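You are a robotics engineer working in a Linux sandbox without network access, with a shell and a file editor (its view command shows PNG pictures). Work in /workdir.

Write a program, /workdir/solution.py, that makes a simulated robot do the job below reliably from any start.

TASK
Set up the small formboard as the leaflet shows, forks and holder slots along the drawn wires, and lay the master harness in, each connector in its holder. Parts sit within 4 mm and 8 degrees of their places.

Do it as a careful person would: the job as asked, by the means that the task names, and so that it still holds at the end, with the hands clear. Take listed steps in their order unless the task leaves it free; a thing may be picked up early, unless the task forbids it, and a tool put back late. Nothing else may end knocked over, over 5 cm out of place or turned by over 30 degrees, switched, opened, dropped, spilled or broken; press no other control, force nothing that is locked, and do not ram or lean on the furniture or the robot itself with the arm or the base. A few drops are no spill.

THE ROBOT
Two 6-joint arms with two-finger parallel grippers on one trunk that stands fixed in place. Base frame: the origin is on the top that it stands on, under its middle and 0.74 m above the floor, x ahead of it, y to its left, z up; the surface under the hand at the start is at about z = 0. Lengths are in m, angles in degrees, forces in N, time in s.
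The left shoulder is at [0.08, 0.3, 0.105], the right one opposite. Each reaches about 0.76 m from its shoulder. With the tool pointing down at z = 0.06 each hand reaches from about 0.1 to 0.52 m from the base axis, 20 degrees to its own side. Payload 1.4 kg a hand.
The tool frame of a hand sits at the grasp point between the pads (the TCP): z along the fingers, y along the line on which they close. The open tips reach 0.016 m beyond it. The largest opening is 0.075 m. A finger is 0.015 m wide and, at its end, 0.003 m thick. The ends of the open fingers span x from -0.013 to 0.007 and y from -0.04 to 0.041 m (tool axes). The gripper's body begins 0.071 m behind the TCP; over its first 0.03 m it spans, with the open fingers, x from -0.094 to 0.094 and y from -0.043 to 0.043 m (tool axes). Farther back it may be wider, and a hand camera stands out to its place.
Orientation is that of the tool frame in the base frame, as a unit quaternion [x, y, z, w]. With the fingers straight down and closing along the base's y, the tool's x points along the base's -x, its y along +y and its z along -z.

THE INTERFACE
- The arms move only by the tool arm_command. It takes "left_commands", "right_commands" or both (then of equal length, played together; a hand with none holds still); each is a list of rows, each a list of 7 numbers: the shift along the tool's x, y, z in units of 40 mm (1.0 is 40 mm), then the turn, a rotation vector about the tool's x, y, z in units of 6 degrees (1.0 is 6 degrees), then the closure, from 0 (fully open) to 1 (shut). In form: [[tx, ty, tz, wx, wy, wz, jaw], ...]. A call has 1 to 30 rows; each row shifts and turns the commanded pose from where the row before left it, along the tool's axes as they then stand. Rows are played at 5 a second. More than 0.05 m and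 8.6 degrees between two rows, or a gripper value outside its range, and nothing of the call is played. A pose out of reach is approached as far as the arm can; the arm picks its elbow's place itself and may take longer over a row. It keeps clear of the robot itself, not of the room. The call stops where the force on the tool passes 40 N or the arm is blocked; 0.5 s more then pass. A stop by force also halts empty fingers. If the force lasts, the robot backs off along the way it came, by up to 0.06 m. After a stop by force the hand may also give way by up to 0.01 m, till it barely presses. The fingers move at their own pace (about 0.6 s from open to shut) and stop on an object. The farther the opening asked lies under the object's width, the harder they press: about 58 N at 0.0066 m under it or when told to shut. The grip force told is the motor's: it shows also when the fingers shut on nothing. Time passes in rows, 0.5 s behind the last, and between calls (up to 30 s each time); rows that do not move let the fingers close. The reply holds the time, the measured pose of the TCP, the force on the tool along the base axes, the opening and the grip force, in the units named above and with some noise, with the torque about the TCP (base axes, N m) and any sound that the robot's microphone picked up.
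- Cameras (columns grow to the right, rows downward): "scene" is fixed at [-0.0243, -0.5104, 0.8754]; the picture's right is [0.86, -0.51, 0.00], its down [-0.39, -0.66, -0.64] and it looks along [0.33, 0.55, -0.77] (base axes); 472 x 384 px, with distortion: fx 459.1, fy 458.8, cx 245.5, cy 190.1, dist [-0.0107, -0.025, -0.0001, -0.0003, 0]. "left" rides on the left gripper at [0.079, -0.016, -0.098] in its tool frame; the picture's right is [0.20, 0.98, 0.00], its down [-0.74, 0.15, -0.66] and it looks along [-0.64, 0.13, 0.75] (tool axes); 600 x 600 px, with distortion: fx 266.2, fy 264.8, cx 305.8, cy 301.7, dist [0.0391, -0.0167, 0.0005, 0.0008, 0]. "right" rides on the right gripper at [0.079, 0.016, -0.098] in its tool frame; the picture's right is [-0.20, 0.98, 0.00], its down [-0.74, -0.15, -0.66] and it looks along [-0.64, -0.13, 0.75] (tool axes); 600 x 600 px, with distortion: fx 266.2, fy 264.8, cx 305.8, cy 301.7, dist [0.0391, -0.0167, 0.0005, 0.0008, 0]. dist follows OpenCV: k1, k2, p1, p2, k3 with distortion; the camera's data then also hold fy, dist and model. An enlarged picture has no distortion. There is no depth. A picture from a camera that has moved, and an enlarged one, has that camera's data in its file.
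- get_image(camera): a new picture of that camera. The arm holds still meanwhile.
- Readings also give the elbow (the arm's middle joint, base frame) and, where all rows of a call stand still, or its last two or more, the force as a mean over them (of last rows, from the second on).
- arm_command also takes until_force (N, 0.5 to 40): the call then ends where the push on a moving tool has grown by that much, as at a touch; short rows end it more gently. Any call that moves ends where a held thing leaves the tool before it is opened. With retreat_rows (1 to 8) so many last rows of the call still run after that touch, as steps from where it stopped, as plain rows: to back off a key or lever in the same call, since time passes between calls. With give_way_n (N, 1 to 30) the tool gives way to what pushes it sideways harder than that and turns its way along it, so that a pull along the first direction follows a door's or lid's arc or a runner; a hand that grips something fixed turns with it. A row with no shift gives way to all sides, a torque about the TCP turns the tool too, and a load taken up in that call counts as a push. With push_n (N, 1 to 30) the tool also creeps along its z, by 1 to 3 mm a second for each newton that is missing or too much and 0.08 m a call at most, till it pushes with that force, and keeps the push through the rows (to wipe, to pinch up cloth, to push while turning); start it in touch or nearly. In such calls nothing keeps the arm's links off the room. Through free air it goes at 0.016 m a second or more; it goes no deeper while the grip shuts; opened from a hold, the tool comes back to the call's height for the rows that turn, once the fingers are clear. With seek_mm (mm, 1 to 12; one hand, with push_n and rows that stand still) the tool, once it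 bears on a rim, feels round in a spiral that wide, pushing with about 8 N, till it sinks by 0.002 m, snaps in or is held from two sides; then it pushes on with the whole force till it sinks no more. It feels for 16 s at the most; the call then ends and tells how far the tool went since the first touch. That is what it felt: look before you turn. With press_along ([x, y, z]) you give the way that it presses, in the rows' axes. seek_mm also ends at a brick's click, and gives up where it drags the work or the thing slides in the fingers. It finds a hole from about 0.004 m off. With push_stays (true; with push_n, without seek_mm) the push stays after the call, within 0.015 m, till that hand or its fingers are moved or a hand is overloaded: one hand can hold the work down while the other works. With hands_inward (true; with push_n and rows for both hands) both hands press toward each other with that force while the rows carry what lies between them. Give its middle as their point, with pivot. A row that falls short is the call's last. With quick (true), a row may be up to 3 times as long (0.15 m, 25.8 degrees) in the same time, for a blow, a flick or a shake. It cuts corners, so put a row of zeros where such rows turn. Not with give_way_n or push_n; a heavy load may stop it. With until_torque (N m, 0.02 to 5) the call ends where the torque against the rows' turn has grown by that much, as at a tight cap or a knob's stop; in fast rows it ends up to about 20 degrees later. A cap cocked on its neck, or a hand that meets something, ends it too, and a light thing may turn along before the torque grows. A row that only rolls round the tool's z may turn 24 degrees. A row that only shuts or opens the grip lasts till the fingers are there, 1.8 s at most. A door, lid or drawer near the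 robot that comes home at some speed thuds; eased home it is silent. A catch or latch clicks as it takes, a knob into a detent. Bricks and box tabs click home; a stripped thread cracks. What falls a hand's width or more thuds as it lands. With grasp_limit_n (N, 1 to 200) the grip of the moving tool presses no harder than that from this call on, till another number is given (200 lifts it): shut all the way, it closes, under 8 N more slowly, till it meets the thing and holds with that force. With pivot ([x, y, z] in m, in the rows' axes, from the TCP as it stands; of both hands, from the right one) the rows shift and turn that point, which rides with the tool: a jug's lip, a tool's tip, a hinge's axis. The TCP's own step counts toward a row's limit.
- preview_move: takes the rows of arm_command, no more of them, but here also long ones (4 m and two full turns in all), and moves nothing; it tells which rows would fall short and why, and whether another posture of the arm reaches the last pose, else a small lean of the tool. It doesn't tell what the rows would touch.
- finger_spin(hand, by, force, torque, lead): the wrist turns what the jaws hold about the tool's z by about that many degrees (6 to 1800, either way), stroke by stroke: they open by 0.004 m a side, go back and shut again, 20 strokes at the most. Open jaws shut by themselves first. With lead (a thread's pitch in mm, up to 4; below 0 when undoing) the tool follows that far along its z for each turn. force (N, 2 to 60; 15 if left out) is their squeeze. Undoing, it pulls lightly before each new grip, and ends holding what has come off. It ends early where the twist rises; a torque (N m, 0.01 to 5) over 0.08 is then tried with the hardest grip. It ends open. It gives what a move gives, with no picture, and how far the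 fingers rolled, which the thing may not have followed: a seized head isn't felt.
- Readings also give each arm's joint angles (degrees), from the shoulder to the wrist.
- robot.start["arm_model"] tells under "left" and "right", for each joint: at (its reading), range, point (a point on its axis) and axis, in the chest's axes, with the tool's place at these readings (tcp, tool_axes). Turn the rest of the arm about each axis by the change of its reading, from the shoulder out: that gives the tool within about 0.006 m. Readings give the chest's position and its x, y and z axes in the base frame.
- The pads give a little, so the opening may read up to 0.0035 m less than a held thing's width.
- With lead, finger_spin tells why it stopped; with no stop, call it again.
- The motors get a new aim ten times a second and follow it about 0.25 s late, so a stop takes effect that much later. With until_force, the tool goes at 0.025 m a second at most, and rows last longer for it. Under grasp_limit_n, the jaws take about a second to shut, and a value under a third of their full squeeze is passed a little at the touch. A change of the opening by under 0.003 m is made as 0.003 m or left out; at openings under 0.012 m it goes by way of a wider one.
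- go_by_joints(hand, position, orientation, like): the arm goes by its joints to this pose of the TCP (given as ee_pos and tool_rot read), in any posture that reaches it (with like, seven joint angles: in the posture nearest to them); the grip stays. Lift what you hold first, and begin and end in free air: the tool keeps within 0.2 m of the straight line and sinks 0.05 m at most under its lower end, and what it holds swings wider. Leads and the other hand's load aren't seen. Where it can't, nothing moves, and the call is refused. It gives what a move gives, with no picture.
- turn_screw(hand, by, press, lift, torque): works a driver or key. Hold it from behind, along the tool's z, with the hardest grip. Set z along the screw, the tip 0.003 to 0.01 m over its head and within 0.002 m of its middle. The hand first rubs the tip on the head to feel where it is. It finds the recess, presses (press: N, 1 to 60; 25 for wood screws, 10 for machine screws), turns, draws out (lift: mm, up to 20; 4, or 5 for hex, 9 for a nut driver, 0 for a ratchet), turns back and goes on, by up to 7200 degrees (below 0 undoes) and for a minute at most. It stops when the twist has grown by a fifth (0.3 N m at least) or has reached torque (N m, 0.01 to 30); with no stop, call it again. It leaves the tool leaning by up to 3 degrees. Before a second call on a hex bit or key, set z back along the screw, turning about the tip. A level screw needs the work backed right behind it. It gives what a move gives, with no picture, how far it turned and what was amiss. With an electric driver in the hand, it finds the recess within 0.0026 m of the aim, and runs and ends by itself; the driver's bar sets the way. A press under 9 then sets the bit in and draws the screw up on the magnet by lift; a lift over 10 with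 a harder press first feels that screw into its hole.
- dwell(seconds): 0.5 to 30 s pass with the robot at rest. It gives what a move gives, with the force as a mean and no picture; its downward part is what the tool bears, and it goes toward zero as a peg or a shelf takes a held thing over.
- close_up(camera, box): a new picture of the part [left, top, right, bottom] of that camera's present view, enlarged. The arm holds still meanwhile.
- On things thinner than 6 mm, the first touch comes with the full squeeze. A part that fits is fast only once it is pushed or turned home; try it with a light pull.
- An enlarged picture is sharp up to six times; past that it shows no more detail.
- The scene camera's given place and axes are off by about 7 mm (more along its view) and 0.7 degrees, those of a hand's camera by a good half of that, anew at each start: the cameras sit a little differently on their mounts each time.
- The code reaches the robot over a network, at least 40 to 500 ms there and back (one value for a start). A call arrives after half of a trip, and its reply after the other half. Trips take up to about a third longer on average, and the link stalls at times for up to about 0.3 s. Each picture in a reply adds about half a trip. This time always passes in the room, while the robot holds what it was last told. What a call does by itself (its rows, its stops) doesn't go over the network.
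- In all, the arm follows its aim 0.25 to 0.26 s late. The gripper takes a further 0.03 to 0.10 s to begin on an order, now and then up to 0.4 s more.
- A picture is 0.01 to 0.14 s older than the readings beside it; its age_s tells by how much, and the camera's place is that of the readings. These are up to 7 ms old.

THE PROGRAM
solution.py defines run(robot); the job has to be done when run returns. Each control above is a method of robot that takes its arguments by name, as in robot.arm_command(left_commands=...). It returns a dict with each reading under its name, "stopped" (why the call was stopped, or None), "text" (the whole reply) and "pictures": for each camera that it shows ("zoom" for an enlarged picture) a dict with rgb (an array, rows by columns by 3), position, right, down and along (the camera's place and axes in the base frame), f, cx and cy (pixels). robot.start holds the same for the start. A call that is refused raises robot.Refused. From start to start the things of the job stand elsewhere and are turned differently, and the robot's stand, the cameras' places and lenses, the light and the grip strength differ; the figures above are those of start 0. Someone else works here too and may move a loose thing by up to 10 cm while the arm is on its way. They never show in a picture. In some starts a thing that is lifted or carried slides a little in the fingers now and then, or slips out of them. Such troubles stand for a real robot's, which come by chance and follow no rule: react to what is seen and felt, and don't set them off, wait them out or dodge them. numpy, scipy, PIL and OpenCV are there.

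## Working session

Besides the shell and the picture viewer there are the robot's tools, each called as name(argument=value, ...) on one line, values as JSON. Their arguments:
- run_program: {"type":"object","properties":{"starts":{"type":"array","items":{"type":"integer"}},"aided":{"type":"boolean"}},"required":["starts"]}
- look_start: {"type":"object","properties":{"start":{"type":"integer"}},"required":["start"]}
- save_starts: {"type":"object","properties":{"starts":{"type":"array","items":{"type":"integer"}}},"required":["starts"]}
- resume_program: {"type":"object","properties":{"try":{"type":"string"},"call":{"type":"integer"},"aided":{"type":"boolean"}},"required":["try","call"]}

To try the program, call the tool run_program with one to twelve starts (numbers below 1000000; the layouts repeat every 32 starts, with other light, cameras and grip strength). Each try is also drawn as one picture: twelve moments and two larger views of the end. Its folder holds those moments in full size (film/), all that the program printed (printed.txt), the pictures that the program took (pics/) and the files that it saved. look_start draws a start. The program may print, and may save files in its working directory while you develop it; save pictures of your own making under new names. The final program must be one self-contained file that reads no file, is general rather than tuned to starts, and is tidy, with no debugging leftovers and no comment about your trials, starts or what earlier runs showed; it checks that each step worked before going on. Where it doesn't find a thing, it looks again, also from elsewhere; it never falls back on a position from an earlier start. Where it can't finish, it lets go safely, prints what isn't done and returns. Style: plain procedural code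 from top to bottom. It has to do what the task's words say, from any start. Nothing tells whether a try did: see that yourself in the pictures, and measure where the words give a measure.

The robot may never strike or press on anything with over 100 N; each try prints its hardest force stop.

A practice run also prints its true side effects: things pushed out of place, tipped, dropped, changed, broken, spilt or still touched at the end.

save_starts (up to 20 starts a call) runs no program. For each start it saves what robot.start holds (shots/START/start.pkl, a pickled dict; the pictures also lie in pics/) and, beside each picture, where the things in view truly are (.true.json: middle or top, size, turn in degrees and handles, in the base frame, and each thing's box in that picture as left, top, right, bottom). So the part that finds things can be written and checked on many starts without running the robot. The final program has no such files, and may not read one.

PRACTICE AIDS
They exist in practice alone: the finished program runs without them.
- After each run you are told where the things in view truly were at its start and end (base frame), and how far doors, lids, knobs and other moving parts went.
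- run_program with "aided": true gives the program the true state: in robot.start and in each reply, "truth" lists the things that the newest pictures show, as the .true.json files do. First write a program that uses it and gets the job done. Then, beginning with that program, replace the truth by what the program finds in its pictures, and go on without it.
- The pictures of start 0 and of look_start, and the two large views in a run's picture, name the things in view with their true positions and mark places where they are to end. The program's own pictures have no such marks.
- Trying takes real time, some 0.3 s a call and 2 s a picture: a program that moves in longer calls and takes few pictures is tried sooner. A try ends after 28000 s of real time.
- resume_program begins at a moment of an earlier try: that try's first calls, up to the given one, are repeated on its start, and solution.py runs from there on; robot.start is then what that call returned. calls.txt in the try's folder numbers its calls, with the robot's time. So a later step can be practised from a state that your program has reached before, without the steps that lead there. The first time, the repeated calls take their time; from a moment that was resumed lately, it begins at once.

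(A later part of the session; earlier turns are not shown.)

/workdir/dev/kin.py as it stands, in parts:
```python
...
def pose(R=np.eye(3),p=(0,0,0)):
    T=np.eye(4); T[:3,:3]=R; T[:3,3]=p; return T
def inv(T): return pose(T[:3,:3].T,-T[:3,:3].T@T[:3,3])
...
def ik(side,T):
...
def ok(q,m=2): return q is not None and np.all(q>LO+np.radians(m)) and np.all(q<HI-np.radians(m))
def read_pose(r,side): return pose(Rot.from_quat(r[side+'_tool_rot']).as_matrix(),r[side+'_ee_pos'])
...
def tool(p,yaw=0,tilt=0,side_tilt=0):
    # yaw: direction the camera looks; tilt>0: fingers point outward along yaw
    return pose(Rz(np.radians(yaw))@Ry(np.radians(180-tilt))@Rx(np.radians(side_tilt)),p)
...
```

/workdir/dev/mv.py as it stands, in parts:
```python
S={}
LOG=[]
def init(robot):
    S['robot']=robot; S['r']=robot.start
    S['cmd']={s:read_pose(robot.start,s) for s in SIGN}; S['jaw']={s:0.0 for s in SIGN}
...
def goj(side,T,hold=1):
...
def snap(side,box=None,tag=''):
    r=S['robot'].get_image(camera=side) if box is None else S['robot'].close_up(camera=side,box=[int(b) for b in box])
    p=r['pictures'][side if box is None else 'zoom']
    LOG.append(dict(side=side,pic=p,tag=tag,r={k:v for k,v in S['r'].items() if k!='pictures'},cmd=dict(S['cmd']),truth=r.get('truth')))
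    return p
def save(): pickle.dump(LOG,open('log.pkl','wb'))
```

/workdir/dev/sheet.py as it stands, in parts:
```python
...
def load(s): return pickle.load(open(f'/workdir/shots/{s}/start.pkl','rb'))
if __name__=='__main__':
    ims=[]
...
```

run_program(starts=[12], aided=true)

```text
start 12: the program ran to its end; ended at 54 s after 48 calls; force stops 0; side effects: none; picture: runs/005_start12/film.png
truly, at the start (base frame, m): routing fork middle [0.489, 0.039, 0.027], turned -179.0 degrees; routing fork middle [0.306, -0.28, 0.027], turned -101.0 degrees; routing fork middle [0.421, -0.019, 0.027], turned 46.0 degrees; routing fork middle [0.544, -0.145, 0.027], turned -21.0 degrees; routing fork middle [0.35, -0.296, 0.027], turned 148.0 degrees; routing fork middle [0.139, -0.261, 0.027], turned 138.0 degrees; routing fork middle [0.568, -0.212, 0.027], turned 60.0 degrees; corner post middle [0.643, -0.091, 0.027], turned 44.0 degrees; corner post middle [0.247, -0.316, 0.027], turned -4.0 degrees; connector holder middle [0.087, 0.063, 0.02], turned -138.0 degrees; connector holder middle [0.592, -0.08, 0.02], turned -153.0 degrees; connector holder middle [0.13, -0.131, 0.02], turned 127.0 degrees; connector holder middle [0.083, -0.031, 0.02], turned 71.0 degrees; connector holder middle [0.239, -0.024, 0.02], turned 167.0 degrees; master harness middle [0.316, 0.616, 0.009], turned -93.0 degrees; fixture block middle [0.35, -0.135, 0.011], turned -90.0 degrees
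truly, at the end (base frame, m): routing fork middle [0.489, 0.039, 0.027], turned -179.0 degrees; routing fork middle [0.306, -0.28, 0.027], turned -101.0 degrees; routing fork middle [0.421, -0.019, 0.027], turned 46.0 degrees; routing fork middle [0.544, -0.145, 0.027], turned -21.0 degrees; routing fork middle [0.35, -0.296, 0.027], turned 148.0 degrees; routing fork middle [0.139, -0.261, 0.027], turned 138.0 degrees; routing fork middle [0.568, -0.212, 0.027], turned 60.0 degrees; corner post middle [0.643, -0.091, 0.027], turned 44.0 degrees; corner post middle [0.247, -0.316, 0.027], turned -4.0 degrees; connector holder middle [0.087, 0.063, 0.02], turned -138.0 degrees; connector holder middle [0.592, -0.08, 0.02], turned -153.0 degrees; connector holder middle [0.13, -0.131, 0.02], turned 127.0 degrees; connector holder middle [0.083, -0.031, 0.02], turned 71.0 degrees; connector holder middle [0.239, -0.024, 0.02], turned 167.0 degrees; master harness middle [0.316, 0.616, 0.009], turned -93.0 degrees; fixture block middle [0.35, -0.135, 0.011], turned -90.0 degrees
md->read (array([ 0.1, -0.7,  0.2]), array([ 0.07, -0.09,  0.18])) fk (array([-0. ,  0.2, -0.2]), array([ 0.02,  0.04, -0.02])) dq [-0.24  0.03 -0.11 -0.02 -0.1  -0.44] [1.0, -0.6, 0.7]
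(0.3, 0.15, 0.08) 26.0 cmd->read (array([-0.2,  1.1,  0.3]), array([-0.05,  0.08, -0.36])) fk (array([-0.5,  0.3, -0.3]), array([ 0.  , -0.  , -0.04])) dq [ 0.25 -0.07 -0.08  0.08  0.25  0.53] [0.1, -0.3, -0.5]
(0.42, 0.1, 0.1) 27.9 cmd->read (array([-1.3, -0.1,  0.9]), array([0.09, 0.22, 0.22])) fk (array([-0. ,  0.2, -0.5]), array([ 0.11,  0.12, -0.04])) dq [-0.14 -0.16 -0.14  0.42 -0.14 -0.38] [-0.3, -0.2, 0.2]
(0.42, 0.25, 0.1) 30.1 cmd->read (array([-0.4, -0.6,  0.3]), array([0.19, 0.15, 0.36])) fk (array([-0. , -0.2, -0.1]), array([-0.  ,  0.05, -0.01])) dq [-0.13 -0.13  0.06  0.   -0.28 -0.48] [-1.2, -0.4, -0.5]
skip (0.3, 0.2, 0.09) [-0.27834378  0.49939783  1.49994123  1.56374313  0.11638265 -0.25342022]
(0.25, 0.2, 0.15) 32.4 cmd->read (array([ 0.6, -1.4,  0.7]), array([-0.23, -0.23, -0.34])) fk (array([-0.3,  0.3, -0.2]), array([-0.02,  0.01, -0.04])) dq [-0.25  0.09 -0.33 -0.06  0.1   0.05] [1.0, -0.3, 0.2]
y+1 33.5 (array([ 0.4, -1.9,  0.6]), array([-0.23, -0.23, -0.23])) [0.6, -0.4, 0.4]
y+1 34.5 (array([ 0.1, -2.3,  0.5]), array([-0.11, -0.23, -0.11])) [1.7, -0.6, 1.1]
y+1 35.5 (array([ 0.2, -2.2,  0.4]), array([-0.11, -0.23,  0.11])) [1.3, -0.2, 0.6]
y+1 36.5 (array([ 0.4, -1.6,  0.3]), array([-0.11, -0.23,  0.11])) [1.0, -0.5, 0.3]
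y+1 37.5 (array([ 0.4, -2.6,  0.3]), array([-0.11, -0.23,  0.11])) [0.5, -0.7, 0.1]
y+1 38.5 (array([ 0.6, -1.1,  0.2]), array([-0.11, -0.23,  0.11])) [0.9, 0.3, 0.1]
y+1 39.4 (array([ 0.3, -1.2,  0.2]), array([-0.11, -0.23,  0.11])) [0.3, -1.0, 0.6]
y+1 40.4 (array([ 0.3, -2.1,  0.2]), array([-0.11, -0.23,  0.11])) [1.2, -0.1, 1.2]
x+1 41.4 (array([ 0.9, -1.5,  0. ]), array([-0.11, -0.23,  0.11])) [1.8, -1.0, 0.3]
x+1 42.4 (array([ 0.6, -1.2, -0.3]), array([-0.11, -0.23,  0.11])) [1.5, -0.4, 1.4]
x+1 43.4 (array([ 0.1, -1.1, -0.3]), array([-0.11, -0.23, -0.  ])) [1.4, 0.0, 0.7]
x+1 44.4 (array([ 1.1, -1.1, -0.3]), array([-0.11, -0.23, -0.  ])) [1.1, -1.0, 0.7]
x+1 45.4 (array([ 0.8, -1.1, -0.2]), array([-0.11, -0.23, -0.11])) [1.3, -0.4, 0.4]
x+1 46.4 (array([ 0.6, -0.9, -0.3]), array([-0.11, -0.23, -0.23])) [0.9, -0.4, 0.6]
x+1 47.3 (array([ 0. , -1.1,  0.3]), array([-0.11, -0.23, -0.23])) [1.0, -0.4, 0.8]
x+1 48.3 (array([ 0.6, -0.6,  0.3]), array([-0.11, -0.23, -0.11])) [1.1, -0.6, 1.1]
0.056 0.1
0.038 0.0
0.019 0.0
0.0 39.2
```

```bash
cd /workdir; ls runs; cat runs/*start12*/printed.txt
```

```text
002_start1
004_start10
005_start12
/workdir/runs/005_start12 True 2
(array([ 0.1,  0.3, -0.1]), array([-0.02, -0.07,  0.01])) [-0.3 24.9 72.5 82.9  0.1 -0.4] [-0.2523576  24.83752752 72.60980955 82.78122321  0.11582793 -0.36671809]
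(array([-0.2,  0.5, -0.4]), array([0.03, 0.1 , 0.1 ])) [ 0.2 24.9 72.7 82.3 -0.2  0.3] [ 0.27523389 24.94023248 72.7410672  82.31759939 -0.22918017  0.2752361 ]
zero 1.1 (array([ 0. , -0.2,  0. ]), array([0., 0., 0.])) [-0.2, 1.2, -0.4]
zero 2.1 (array([ 0. , -0.2,  0. ]), array([0., 0., 0.])) [0.4, 0.7, -0.4]
zero 3.1 (array([ 0. , -0.2,  0. ]), array([0., 0., 0.])) [-0.1, 0.1, 0.8]
(0.3, 0.2, 0.14) 5.1 cmd->read (array([-0.7,  0.3, -0.2]), array([-0.23,  0.34, -0.11])) fk (array([-0. , -0.1,  0.1]), array([-0.08, -0.13, -0.12])) dq [ 0.2   0.19 -0.06  0.27  0.3   0.2 ] [1.0, -0.9, 1.5]
(0.25, 0.1, 0.14) 7.0 cmd->read (array([-0.7, -0.1, -0.4]), array([-0.34,  0.34, -0.11])) fk (array([ 0.4, -0.2, -0.3]), array([-0.03, -0.06, -0.01])) dq [ 0.13 -0.1   0.21 -0.02  0.5   0.23] [-0.7, 0.7, -0.3]
(0.36, 0.1, 0.1) 8.9 cmd->read (array([-1.5,  0.6, -0.8]), array([0.17, 0.19, 0.09])) fk (array([-0.4, -0.3,  0.2]), array([-0.02,  0.08, -0.01])) dq [-0.01 -0.14  0.47 -0.13 -0.1  -0.11] [-2.3, 1.1, -0.4]
(0.36, 0.3, 0.1) 11.6 cmd->read (array([-1.7, -0.8, -1.8]), array([0.14, 0.06, 0.25])) fk (array([0.3, 0.1, 0.1]), array([-0.02, -0.17,  0.06])) dq [-0.29 -0.02  0.51 -0.15 -0.08 -0.49] [1.6, -0.1, 0.3]
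(0.36, 0.1, 0.1) 16.8 cmd->read (array([ 0.5,  0.7, -0.9]), array([ 0.04,  0.16, -0.25])) fk (array([-0.1,  0.3, -0.4]), array([-0.  ,  0.07, -0.05])) dq [ 0.11  0.22 -0.18  0.06  0.    0.31] [-1.5, 1.4, 0.3]
(0.3, 0.25, 0.12) 22.1 cmd->read (array([ 0.1, -0.7,  0.2]), array([ 0.07, -0.09,  0.18])) fk (array([-0. ,  0.2, -0.2]), array([ 0.02,  0.04, -0.02])) dq [-0.24  0.03 -0.11 -0.02 -0.1  -0.44] [1.0, -0.6, 0.7]
(0.3, 0.15, 0.08) 26.0 cmd->read (array([-0.2,  1.1,  0.3]), array([-0.05,  0.08, -0.36])) fk (array([-0.5,  0.3, -0.3]), array([ 0.  , -0.  , -0.04])) dq [ 0.25 -0.07 -0.08  0.08  0.25  0.53] [0.1, -0.3, -0.5]
(0.42, 0.1, 0.1) 27.9 cmd->read (array([-1.3, -0.1,  0.9]), array([0.09, 0.22, 0.22])) fk (array([-0. ,  0.2, -0.5]), array([ 0.11,  0.12, -0.04])) dq [-0.14 -0.16 -0.14  0.42 -0.14 -0.38] [-0.3, -0.2, 0.2]
(0.42, 0.25, 0.1) 30.1 cmd->read (array([-0.4, -0.6,  0.3]), array([0.19, 0.15, 0.36])) fk (array([-0. , -0.2, -0.1]), array([-0.  ,  0.05, -0.01])) dq [-0.13 -0.13  0.06  0.   -0.28 -0.48] [-1.2, -0.4, -0.5]
skip (0.3, 0.2, 0.09) [-0.27834378  0.49939783  1.49994123  1.56374313  0.11638265 -0.25342022]
(0.25, 0.2, 0.15) 32.4 cmd->read (array([ 0.6, -1.4,  0.7]), array([-0.23, -0.23, -0.34])) fk (array([-0.3,  0.3, -0.2]), array([-0.02,  0.01, -0.04])) dq [-0.25  0.09 -0.33 -0.06  0.1   0.05] [1.0, -0.3, 0.2]
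y+1 33.5 (array([ 0.4, -1.9,  0.6]), array([-0.23, -0.23, -0.23])) [0.6, -0.4, 0.4]
y+1 34.5 (array([ 0.1, -2.3,  0.5]), array([-0.11, -0.23, -0.11])) [1.7, -0.6, 1.1]
y+1 35.5 (array([ 0.2, -2.2,  0.4]), array([-0.11, -0.23,  0.11])) [1.3, -0.2, 0.6]
y+1 36.5 (array([ 0.4, -1.6,  0.3]), array([-0.11, -0.23,  0.11])) [1.0, -0.5, 0.3]
y+1 37.5 (array([ 0.4, -2.6,  0.3]), array([-0.11, -0.23,  0.11])) [0.5, -0.7, 0.1]
y+1 38.5 (array([ 0.6, -1.1,  0.2]), array([-0.11, -0.23,  0.11])) [0.9, 0.3, 0.1]
y+1 39.4 (array([ 0.3, -1.2,  0.2]), array([-0.11, -0.23,  0.11])) [0.3, -1.0, 0.6]
y+1 40.4 (array([ 0.3, -2.1,  0.2]), array([-0.11, -0.23,  0.11])) [1.2, -0.1, 1.2]
x+1 41.4 (array([ 0.9, -1.5,  0. ]), array([-0.11, -0.23,  0.11])) [1.8, -1.0, 0.3]
x+1 42.4 (array([ 0.6, -1.2, -0.3]), array([-0.11, -0.23,  0.11])) [1.5, -0.4, 1.4]
x+1 43.4 (array([ 0.1, -1.1, -0.3]), array([-0.11, -0.23, -0.  ])) [1.4, 0.0, 0.7]
x+1 44.4 (array([ 1.1, -1.1, -0.3]), array([-0.11, -0.23, -0.  ])) [1.1, -1.0, 0.7]
x+1 45.4 (array([ 0.8, -1.1, -0.2]), array([-0.11, -0.23, -0.11])) [1.3, -0.4, 0.4]
x+1 46.4 (array([ 0.6, -0.9, -0.3]), array([-0.11, -0.23, -0.23])) [0.9, -0.4, 0.6]
x+1 47.3 (array([ 0. , -1.1,  0.3]), array([-0.11, -0.23, -0.23])) [1.0, -0.4, 0.8]
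x+1 48.3 (array([ 0.6, -0.6,  0.3]), array([-0.11, -0.23, -0.11])) [1.1, -0.6, 1.1]
0.056 0.1
0.038 0.0
0.019 0.0
0.0 39.2
```

```bash
cd /workdir; cat > dev/mont.py <<'E'
import sys,cv2,numpy as np
def mont(ims,out,cols=4,size=480,labels=None):
    t=[]
    for i,im in enumerate(ims):
        h,w=im.shape[:2]; k=size/max(h,w)
        c=np.zeros((size,size,3),np.uint8); r=cv2.resize(im,(int(w*k),int(h*k)),interpolation=cv2.INTER_AREA if k<1 else cv2.INTER_CUBIC); c[:r.shape[0],:r.shape[1]]=r
        cv2.putText(c,str(labels[i] if labels else i),(4,18),0,0.55,(0,255,255),2); t.append(c)
    while len(t)%cols: t.append(np.zeros_like(t[0]))
    cv2.imwrite(out,np.vstack([np.hstack(t[i:i+cols]) for i in range(0,len(t),cols)]))
if __name__=='__main__':
    out,cols,size=sys.argv[1],int(sys.argv[2]),int(sys.argv[3]); fs=sys.argv[4:]
    mont([cv2.imread(f) for f in fs],out,cols,size,[f.split('/')[-1][:-4] for f in fs])
E
python3 dev/mont.py dev/v/m.png 4 450 $(ls runs/005_start12/pics/0*.png | grep -v 000_)
```

```text
(no output)
```

View /workdir/dev/v/m.png

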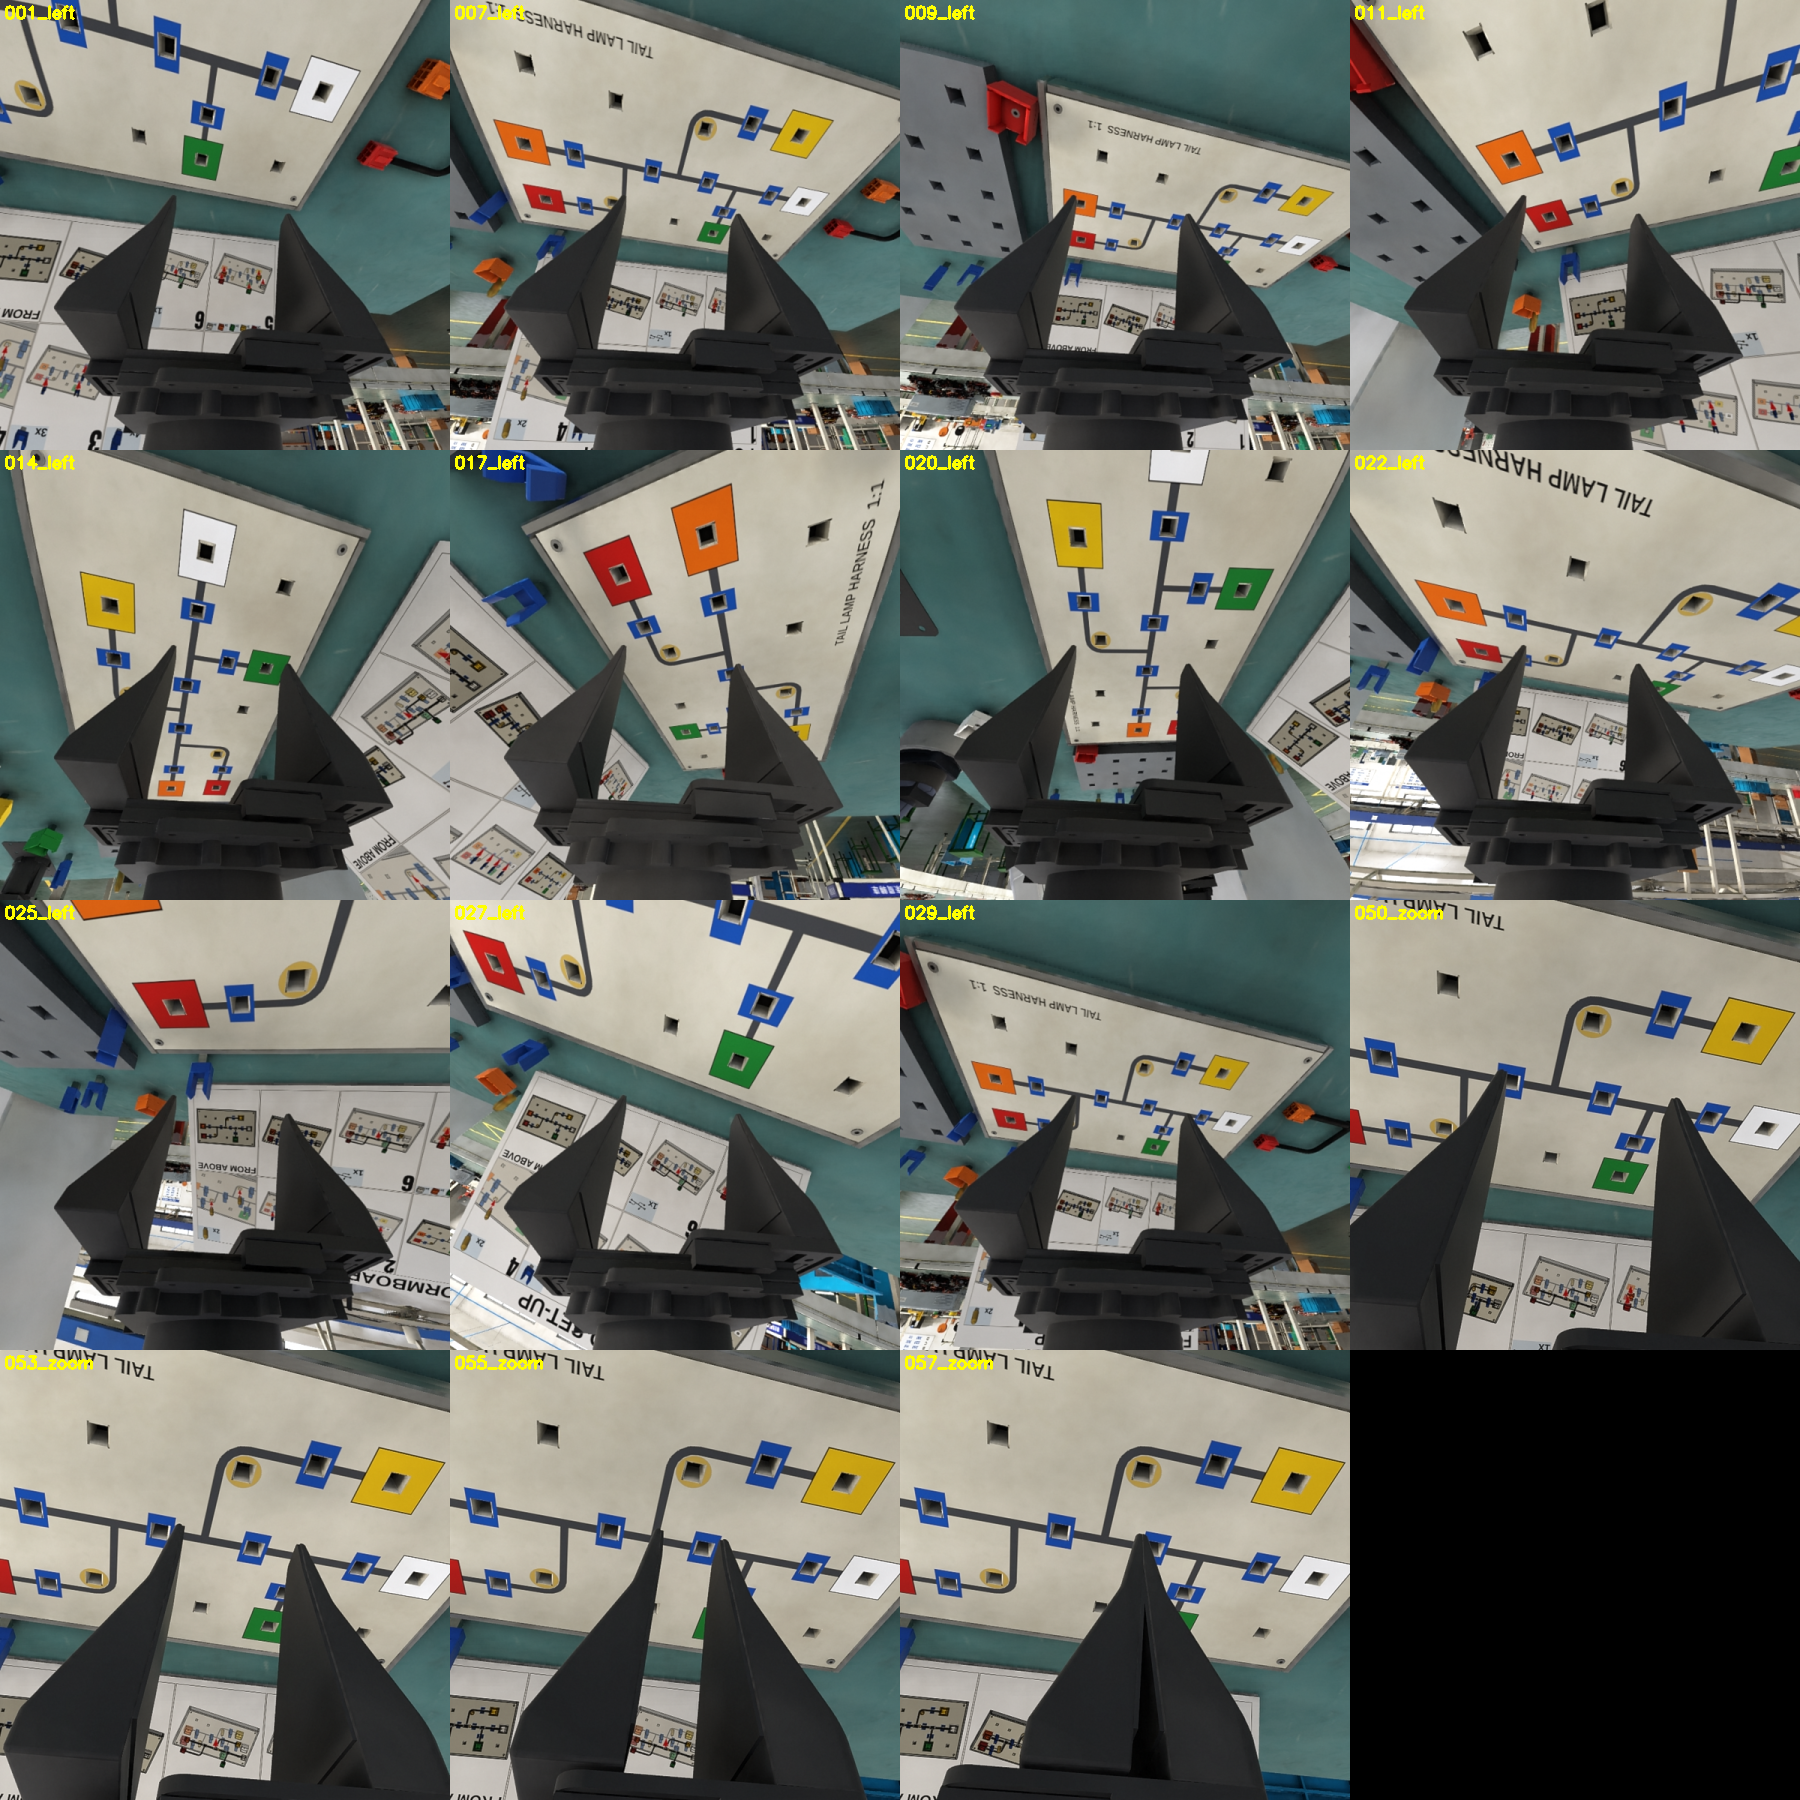

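```bash
cd /workdir; cat >> dev/mv.py <<'E'
CAM={'left':np.array([0.079,-0.016,-0.098]),'right':np.array([0.079,0.016,-0.098])}
def cam_in_tool(side):
    r=S['robot'].start; p=r['pictures'][side]
    return inv(read_pose(r,side))@pose(np.column_stack([p['right'],p['down'],p['along']]),p['position'])
def look(side,P,yaw,tilt,dist,zoomsize=0.09,off=(0.0,0,0),st=0,tag='',wide=True):
    # aim ray through pixel row ~170
    C=cam_in_tool(side); R=tool((0,0,0),yaw,tilt,st)[:3,:3]
    ray=C[:3,:3]@np.array([0,-0.5,1.0]); ray/=np.linalg.norm(ray)
    T=pose(R,np.array(P)-R@(C[:3,3]+ray*dist))
    if not ok(ik(side,T)) or T[2,3]<0.085: print('skip',P,yaw,tilt,T[:3,3].round(3)); return
    goj(side,T,2)
    if wide: snap(side,None,tag)
    h=266*zoomsize/dist/2
    snap(side,[306-h,169-h,306+h,169+h],tag)
E
cat > dev/e2.py <<'E'
def run(robot):
    init(robot)
    for yaw,tilt,d in [(-45,0,0.19),(-100,0,0.19),(-140,10,0.19),(0,10,0.19),(30,15,0.19),(-60,35,0.2)]:
        look('left',(0.239,-0.024,0.02),yaw,tilt,d,0.09,tag='holder')
    for yaw,tilt,d in [(-45,10,0.19),(-90,10,0.19),(-20,15,0.19),(-60,35,0.2),(-130,20,0.2)]:
        look('left',(0.421,-0.019,0.027),yaw,tilt,d,0.09,tag='fork')
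    goj('left',tool((0.3,0.3,0.15),0,0))
    for P in [(0.316,0.616,0.009),(0.31,0.5,0.009),(0.32,0.74,0.009),(0.39,0.68,0.009),(0.38,0.47,0.009),(0.26,0.72,0.009)]:
        look('left',P,50,10,0.21,0.11,tag='harness')
    goj('left',tool((0.3,0.3,0.15),0,0))
    for yaw,tilt,d in [(0,0,0.19),(90,20,0.19),(-90,30,0.19)]:
        look('right',(0.247,-0.316,0.027),yaw,tilt,d,0.09,tag='post')
    goj('right',tool((0.3,-0.2,0.15),0,0))
    for yaw,tilt,d in [(70,0,0.19),(120,0,0.19),(30,20,0.19)]:
        look('right',(0.239,-0.024,0.02),yaw,tilt,d,0.09,tag='holder')
    goj('right',tool((0.3,-0.2,0.15),0,0))
    # gripper seen from the scene camera
    for yaw,tilt,st in [(0,0,0),(0,80,0),(90,70,0)]:
        T=tool((0.42,-0.1,0.2 if tilt else 0.12),yaw,tilt,st)
        if ok(ik('right',T)):
            goj('right',T,2)
            p=robot.start['pictures']['scene']; d=(T@[0,0,-0.07,1])[:3]-p['position']; z=d@p['along']
            u,v=p['cx']+p['f']*d@p['right']/z,p['cy']+p['f']*d@p['down']/z
            r=robot.close_up(camera='scene',box=[int(u-55),int(v-55),int(u+55),int(v+55)])
            LOG.append(dict(side='scene',pic=r['pictures']['zoom'],tag='grip',r=S['r'],cmd=dict(S['cmd'])))
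        else: print('skip',yaw,tilt)
    save()
E
cat dev/kin.py dev/mv.py dev/e2.py > solution.py
```

```text
(no output)
```

run_program(starts=[12], aided=true)

```text
start 12: the program ran to its end; ended at 70 s after 56 calls; force stops 0; side effects: none; picture: runs/006_start12/film.png
truly, at the start (base frame, m): routing fork middle [0.489, 0.039, 0.027], turned -179.0 degrees; routing fork middle [0.306, -0.28, 0.027], turned -101.0 degrees; routing fork middle [0.421, -0.019, 0.027], turned 46.0 degrees; routing fork middle [0.544, -0.145, 0.027], turned -21.0 degrees; routing fork middle [0.35, -0.296, 0.027], turned 148.0 degrees; routing fork middle [0.139, -0.261, 0.027], turned 138.0 degrees; routing fork middle [0.568, -0.212, 0.027], turned 60.0 degrees; corner post middle [0.643, -0.091, 0.027], turned 44.0 degrees; corner post middle [0.247, -0.316, 0.027], turned -4.0 degrees; connector holder middle [0.087, 0.063, 0.02], turned -138.0 degrees; connector holder middle [0.592, -0.08, 0.02], turned -153.0 degrees; connector holder middle [0.13, -0.131, 0.02], turned 127.0 degrees; connector holder middle [0.083, -0.031, 0.02], turned 71.0 degrees; connector holder middle [0.239, -0.024, 0.02], turned 167.0 degrees; master harness middle [0.316, 0.616, 0.009], turned -93.0 degrees; fixture block middle [0.35, -0.135, 0.011], turned -90.0 degrees
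truly, at the end (base frame, m): routing fork middle [0.489, 0.039, 0.027], turned -179.0 degrees; routing fork middle [0.306, -0.28, 0.027], turned -101.0 degrees; routing fork middle [0.421, -0.019, 0.027], turned 46.0 degrees; routing fork middle [0.544, -0.145, 0.027], turned -21.0 degrees; routing fork middle [0.35, -0.296, 0.027], turned 148.0 degrees; routing fork middle [0.139, -0.261, 0.027], turned 138.0 degrees; corner post middle [0.643, -0.091, 0.027], turned 44.0 degrees; corner post middle [0.247, -0.316, 0.027], turned -4.0 degrees; connector holder middle [0.087, 0.063, 0.02], turned -138.0 degrees; connector holder middle [0.592, -0.08, 0.02], turned -153.0 degrees; connector holder middle [0.13, -0.131, 0.02], turned 127.0 degrees; connector holder middle [0.083, -0.031, 0.02], turned 71.0 degrees; connector holder middle [0.239, -0.024, 0.02], turned 167.0 degrees; master harness middle [0.316, 0.616, 0.009], turned -93.0 degrees; fixture block middle [0.35, -0.135, 0.011], turned -90.0 degrees; leaflet middle [0.639, 0.209, 0.133], turned -88.0 degrees
skip (0.421, -0.019, 0.027) -45 10 [ 0.438 -0.026  0.118]
skip (0.421, -0.019, 0.027) -90 10 [ 0.428 -0.036  0.118]
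skip (0.421, -0.019, 0.027) -20 15 [ 0.432 -0.016  0.119]
skip (0.421, -0.019, 0.027) -130 20 [ 0.429 -0.02   0.127]
skip (0.32, 0.74, 0.009) 50 10 [0.321 0.751 0.118]
skip (0.39, 0.68, 0.009) 50 10 [0.391 0.691 0.118]
skip (0.26, 0.72, 0.009) 50 10 [0.261 0.731 0.118]
skip 0 0
```

```bash
cd /workdir; ls runs; R=$(ls -d runs/* | tail -1); python3 dev/mont.py dev/v/m.png 5 380 $R/pics/*zoom.png
```

```text
002_start1
004_start10
005_start12
006_start12
```

View /workdir/dev/v/m.png

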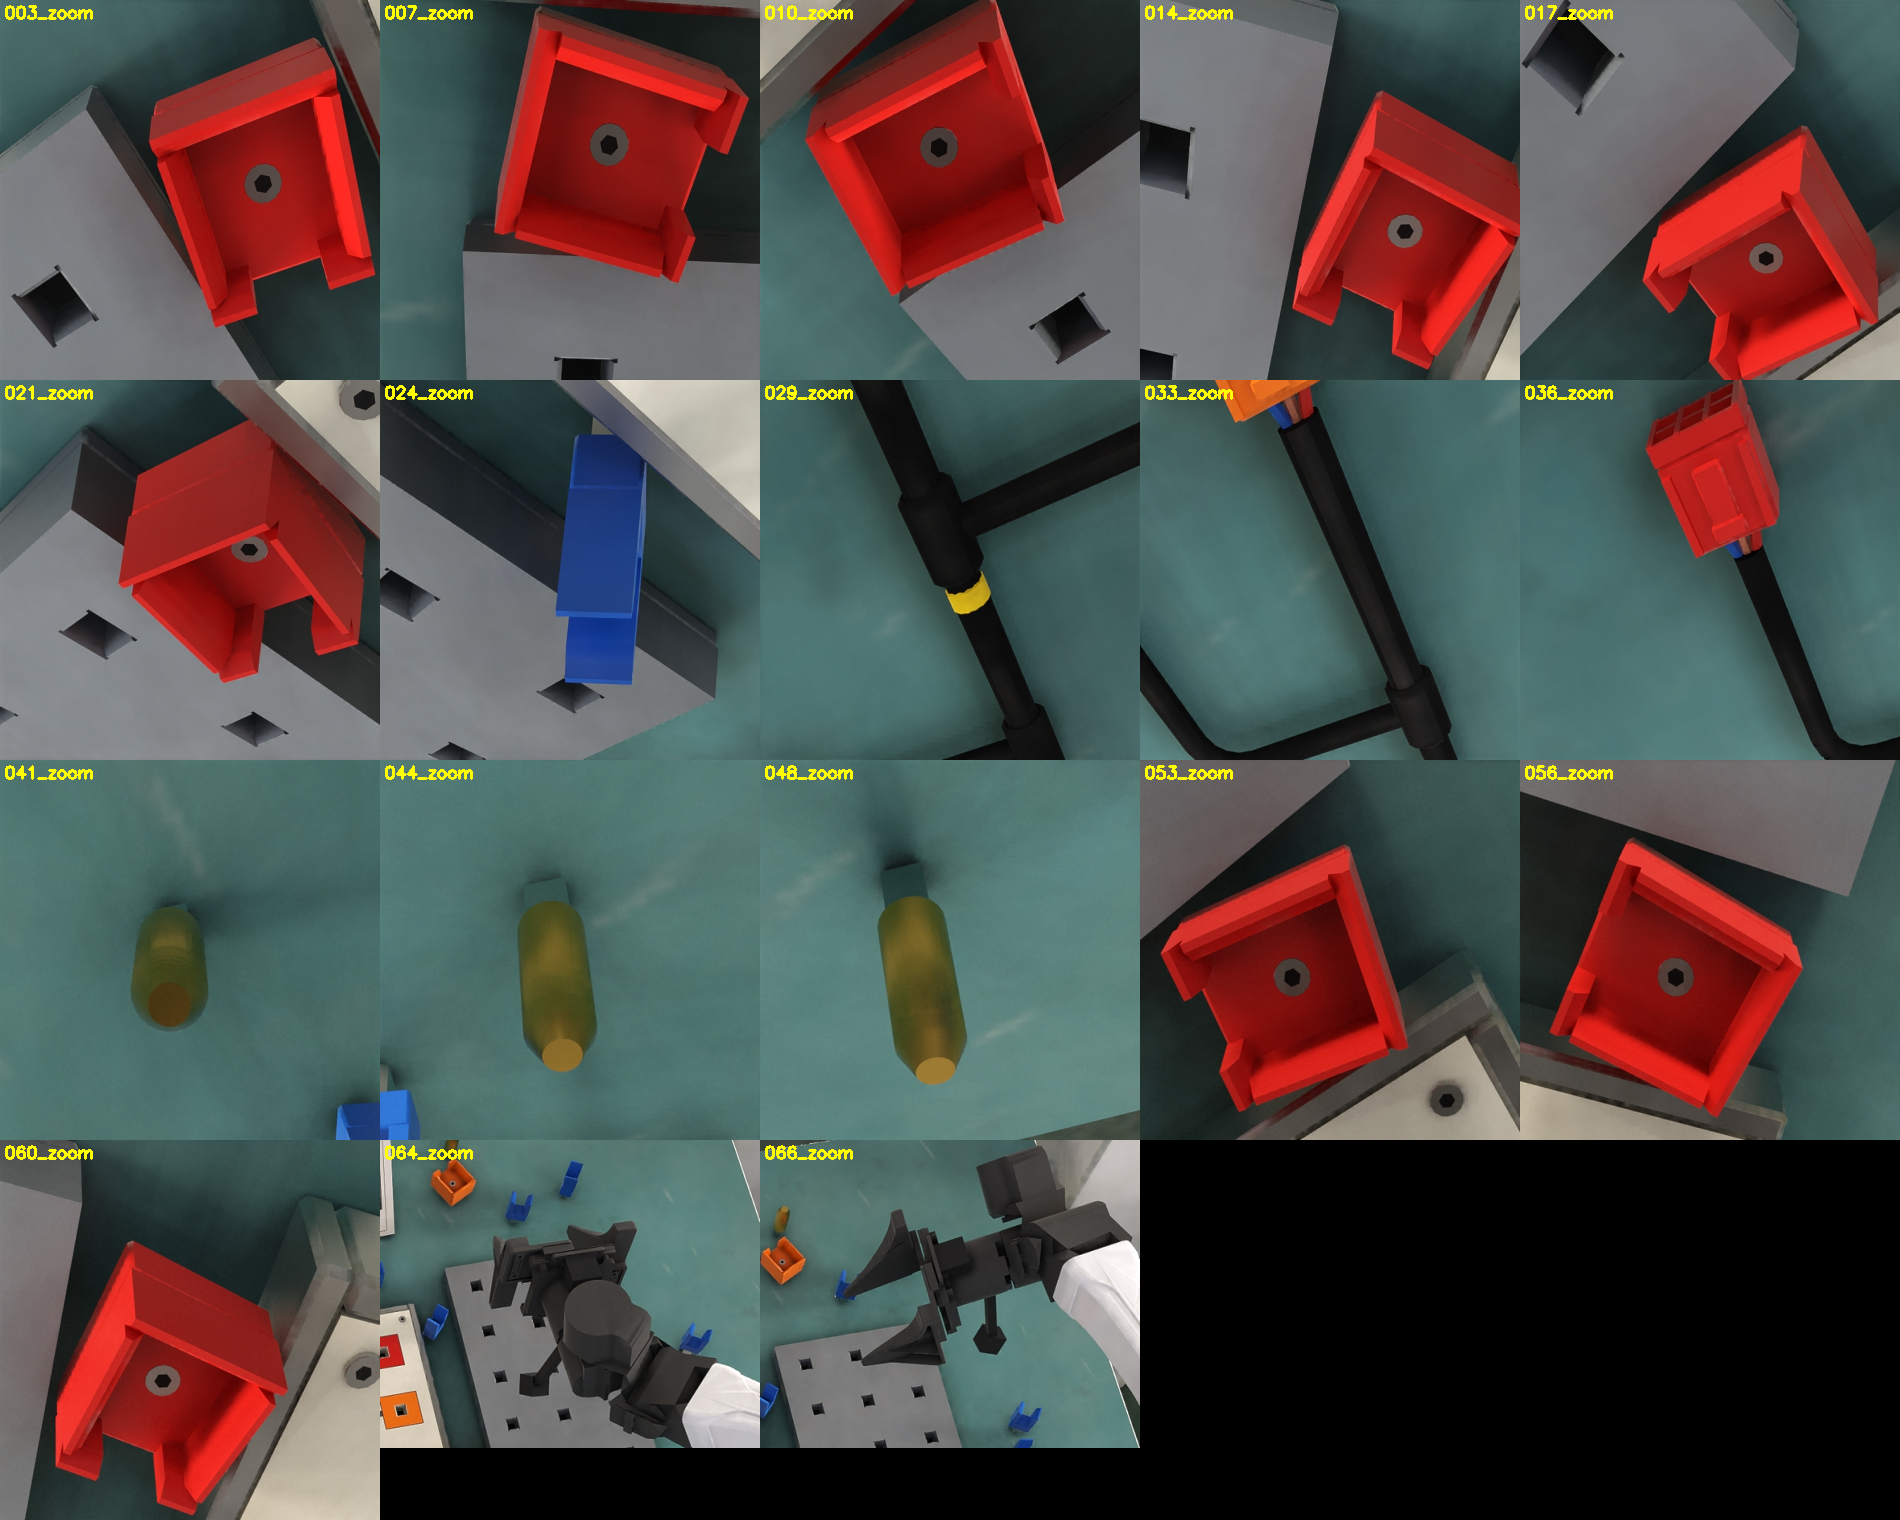

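```bash
cd /workdir; cat > dev/vis0.py <<'E'
import sys; sys.path.insert(0,'/workdir/dev')
from kin import *
import json
def campose(p): 
    R=np.column_stack([p['right'],p['down'],p['along']]); u,_,v=np.linalg.svd(R); return pose(u@v,p['position'])
def Kof(p): return np.array([[p['f'],0,p['cx']],[0,p.get('fy',p['f']),p['cy']],[0,0,1.0]])
def proj(p,Tco,X):
    X=np.asarray(X,float).reshape(-1,3)@Tco[:3,:3].T+Tco[:3,3]
    x,y=X[:,0]/X[:,2],X[:,1]/X[:,2]
    if 'dist' in p:
        k1,k2,p1,p2,k3=p['dist']; r=x*x+y*y; f=1+k1*r+k2*r*r+k3*r**3
        x,y=x*f+2*p1*x*y+p2*(r+2*x*x),y*f+p1*(r+2*y*y)+2*p2*x*y
    return np.column_stack([p['f']*x+p['cx'],p.get('fy',p['f'])*y+p['cy']])
def loadpic(f):
    p=json.load(open(f[:-4]+'.json')); p['rgb']=cv2.imread(f)[...,::-1].copy(); return p
def rectify(p,Tco,xs,ys,z=0):
    X,Y=np.meshgrid(xs,ys); uv=proj(p,Tco,np.column_stack([X.ravel(),Y.ravel(),np.full(X.size,z)])).astype(np.float32)
    return cv2.remap(p['rgb'],uv[:,0].reshape(X.shape),uv[:,1].reshape(X.shape),cv2.INTER_CUBIC)
E
python3 - <<'E'
import sys; sys.path.insert(0,'/workdir/dev')
from vis0 import *
p=loadpic('runs/004_start10/pics/006_zoom.png')
# board axes: u = -y base (right as seen by robot), v = +x base
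B=pose(np.array([[0,1,0],[-1,0,0],[0,0,1.]]),[0.34,0.0,0.021])
xs=np.arange(-0.22,0.22,0.00025); ys=np.arange(0.14,-0.14,-0.00025)
im=rectify(p,inv(campose(p))@B,xs,ys)
for x in np.arange(-0.2,0.21,0.05): c=int((x+0.22)/0.00025); cv2.line(im,(c,0),(c,30),(255,255,0)); cv2.putText(im,f'{x*1000:.0f}',(c,40),0,0.5,(255,255,0))
for y in np.arange(-0.1,0.11,0.05): c=int((0.14-y)/0.00025); cv2.line(im,(0,c),(30,c),(255,255,0)); cv2.putText(im,f'{y*1000:.0f}',(30,c),0,0.5,(255,255,0))
cv2.imwrite('dev/v/m.png',im[...,::-1])
E
```

```text
(no output)
```

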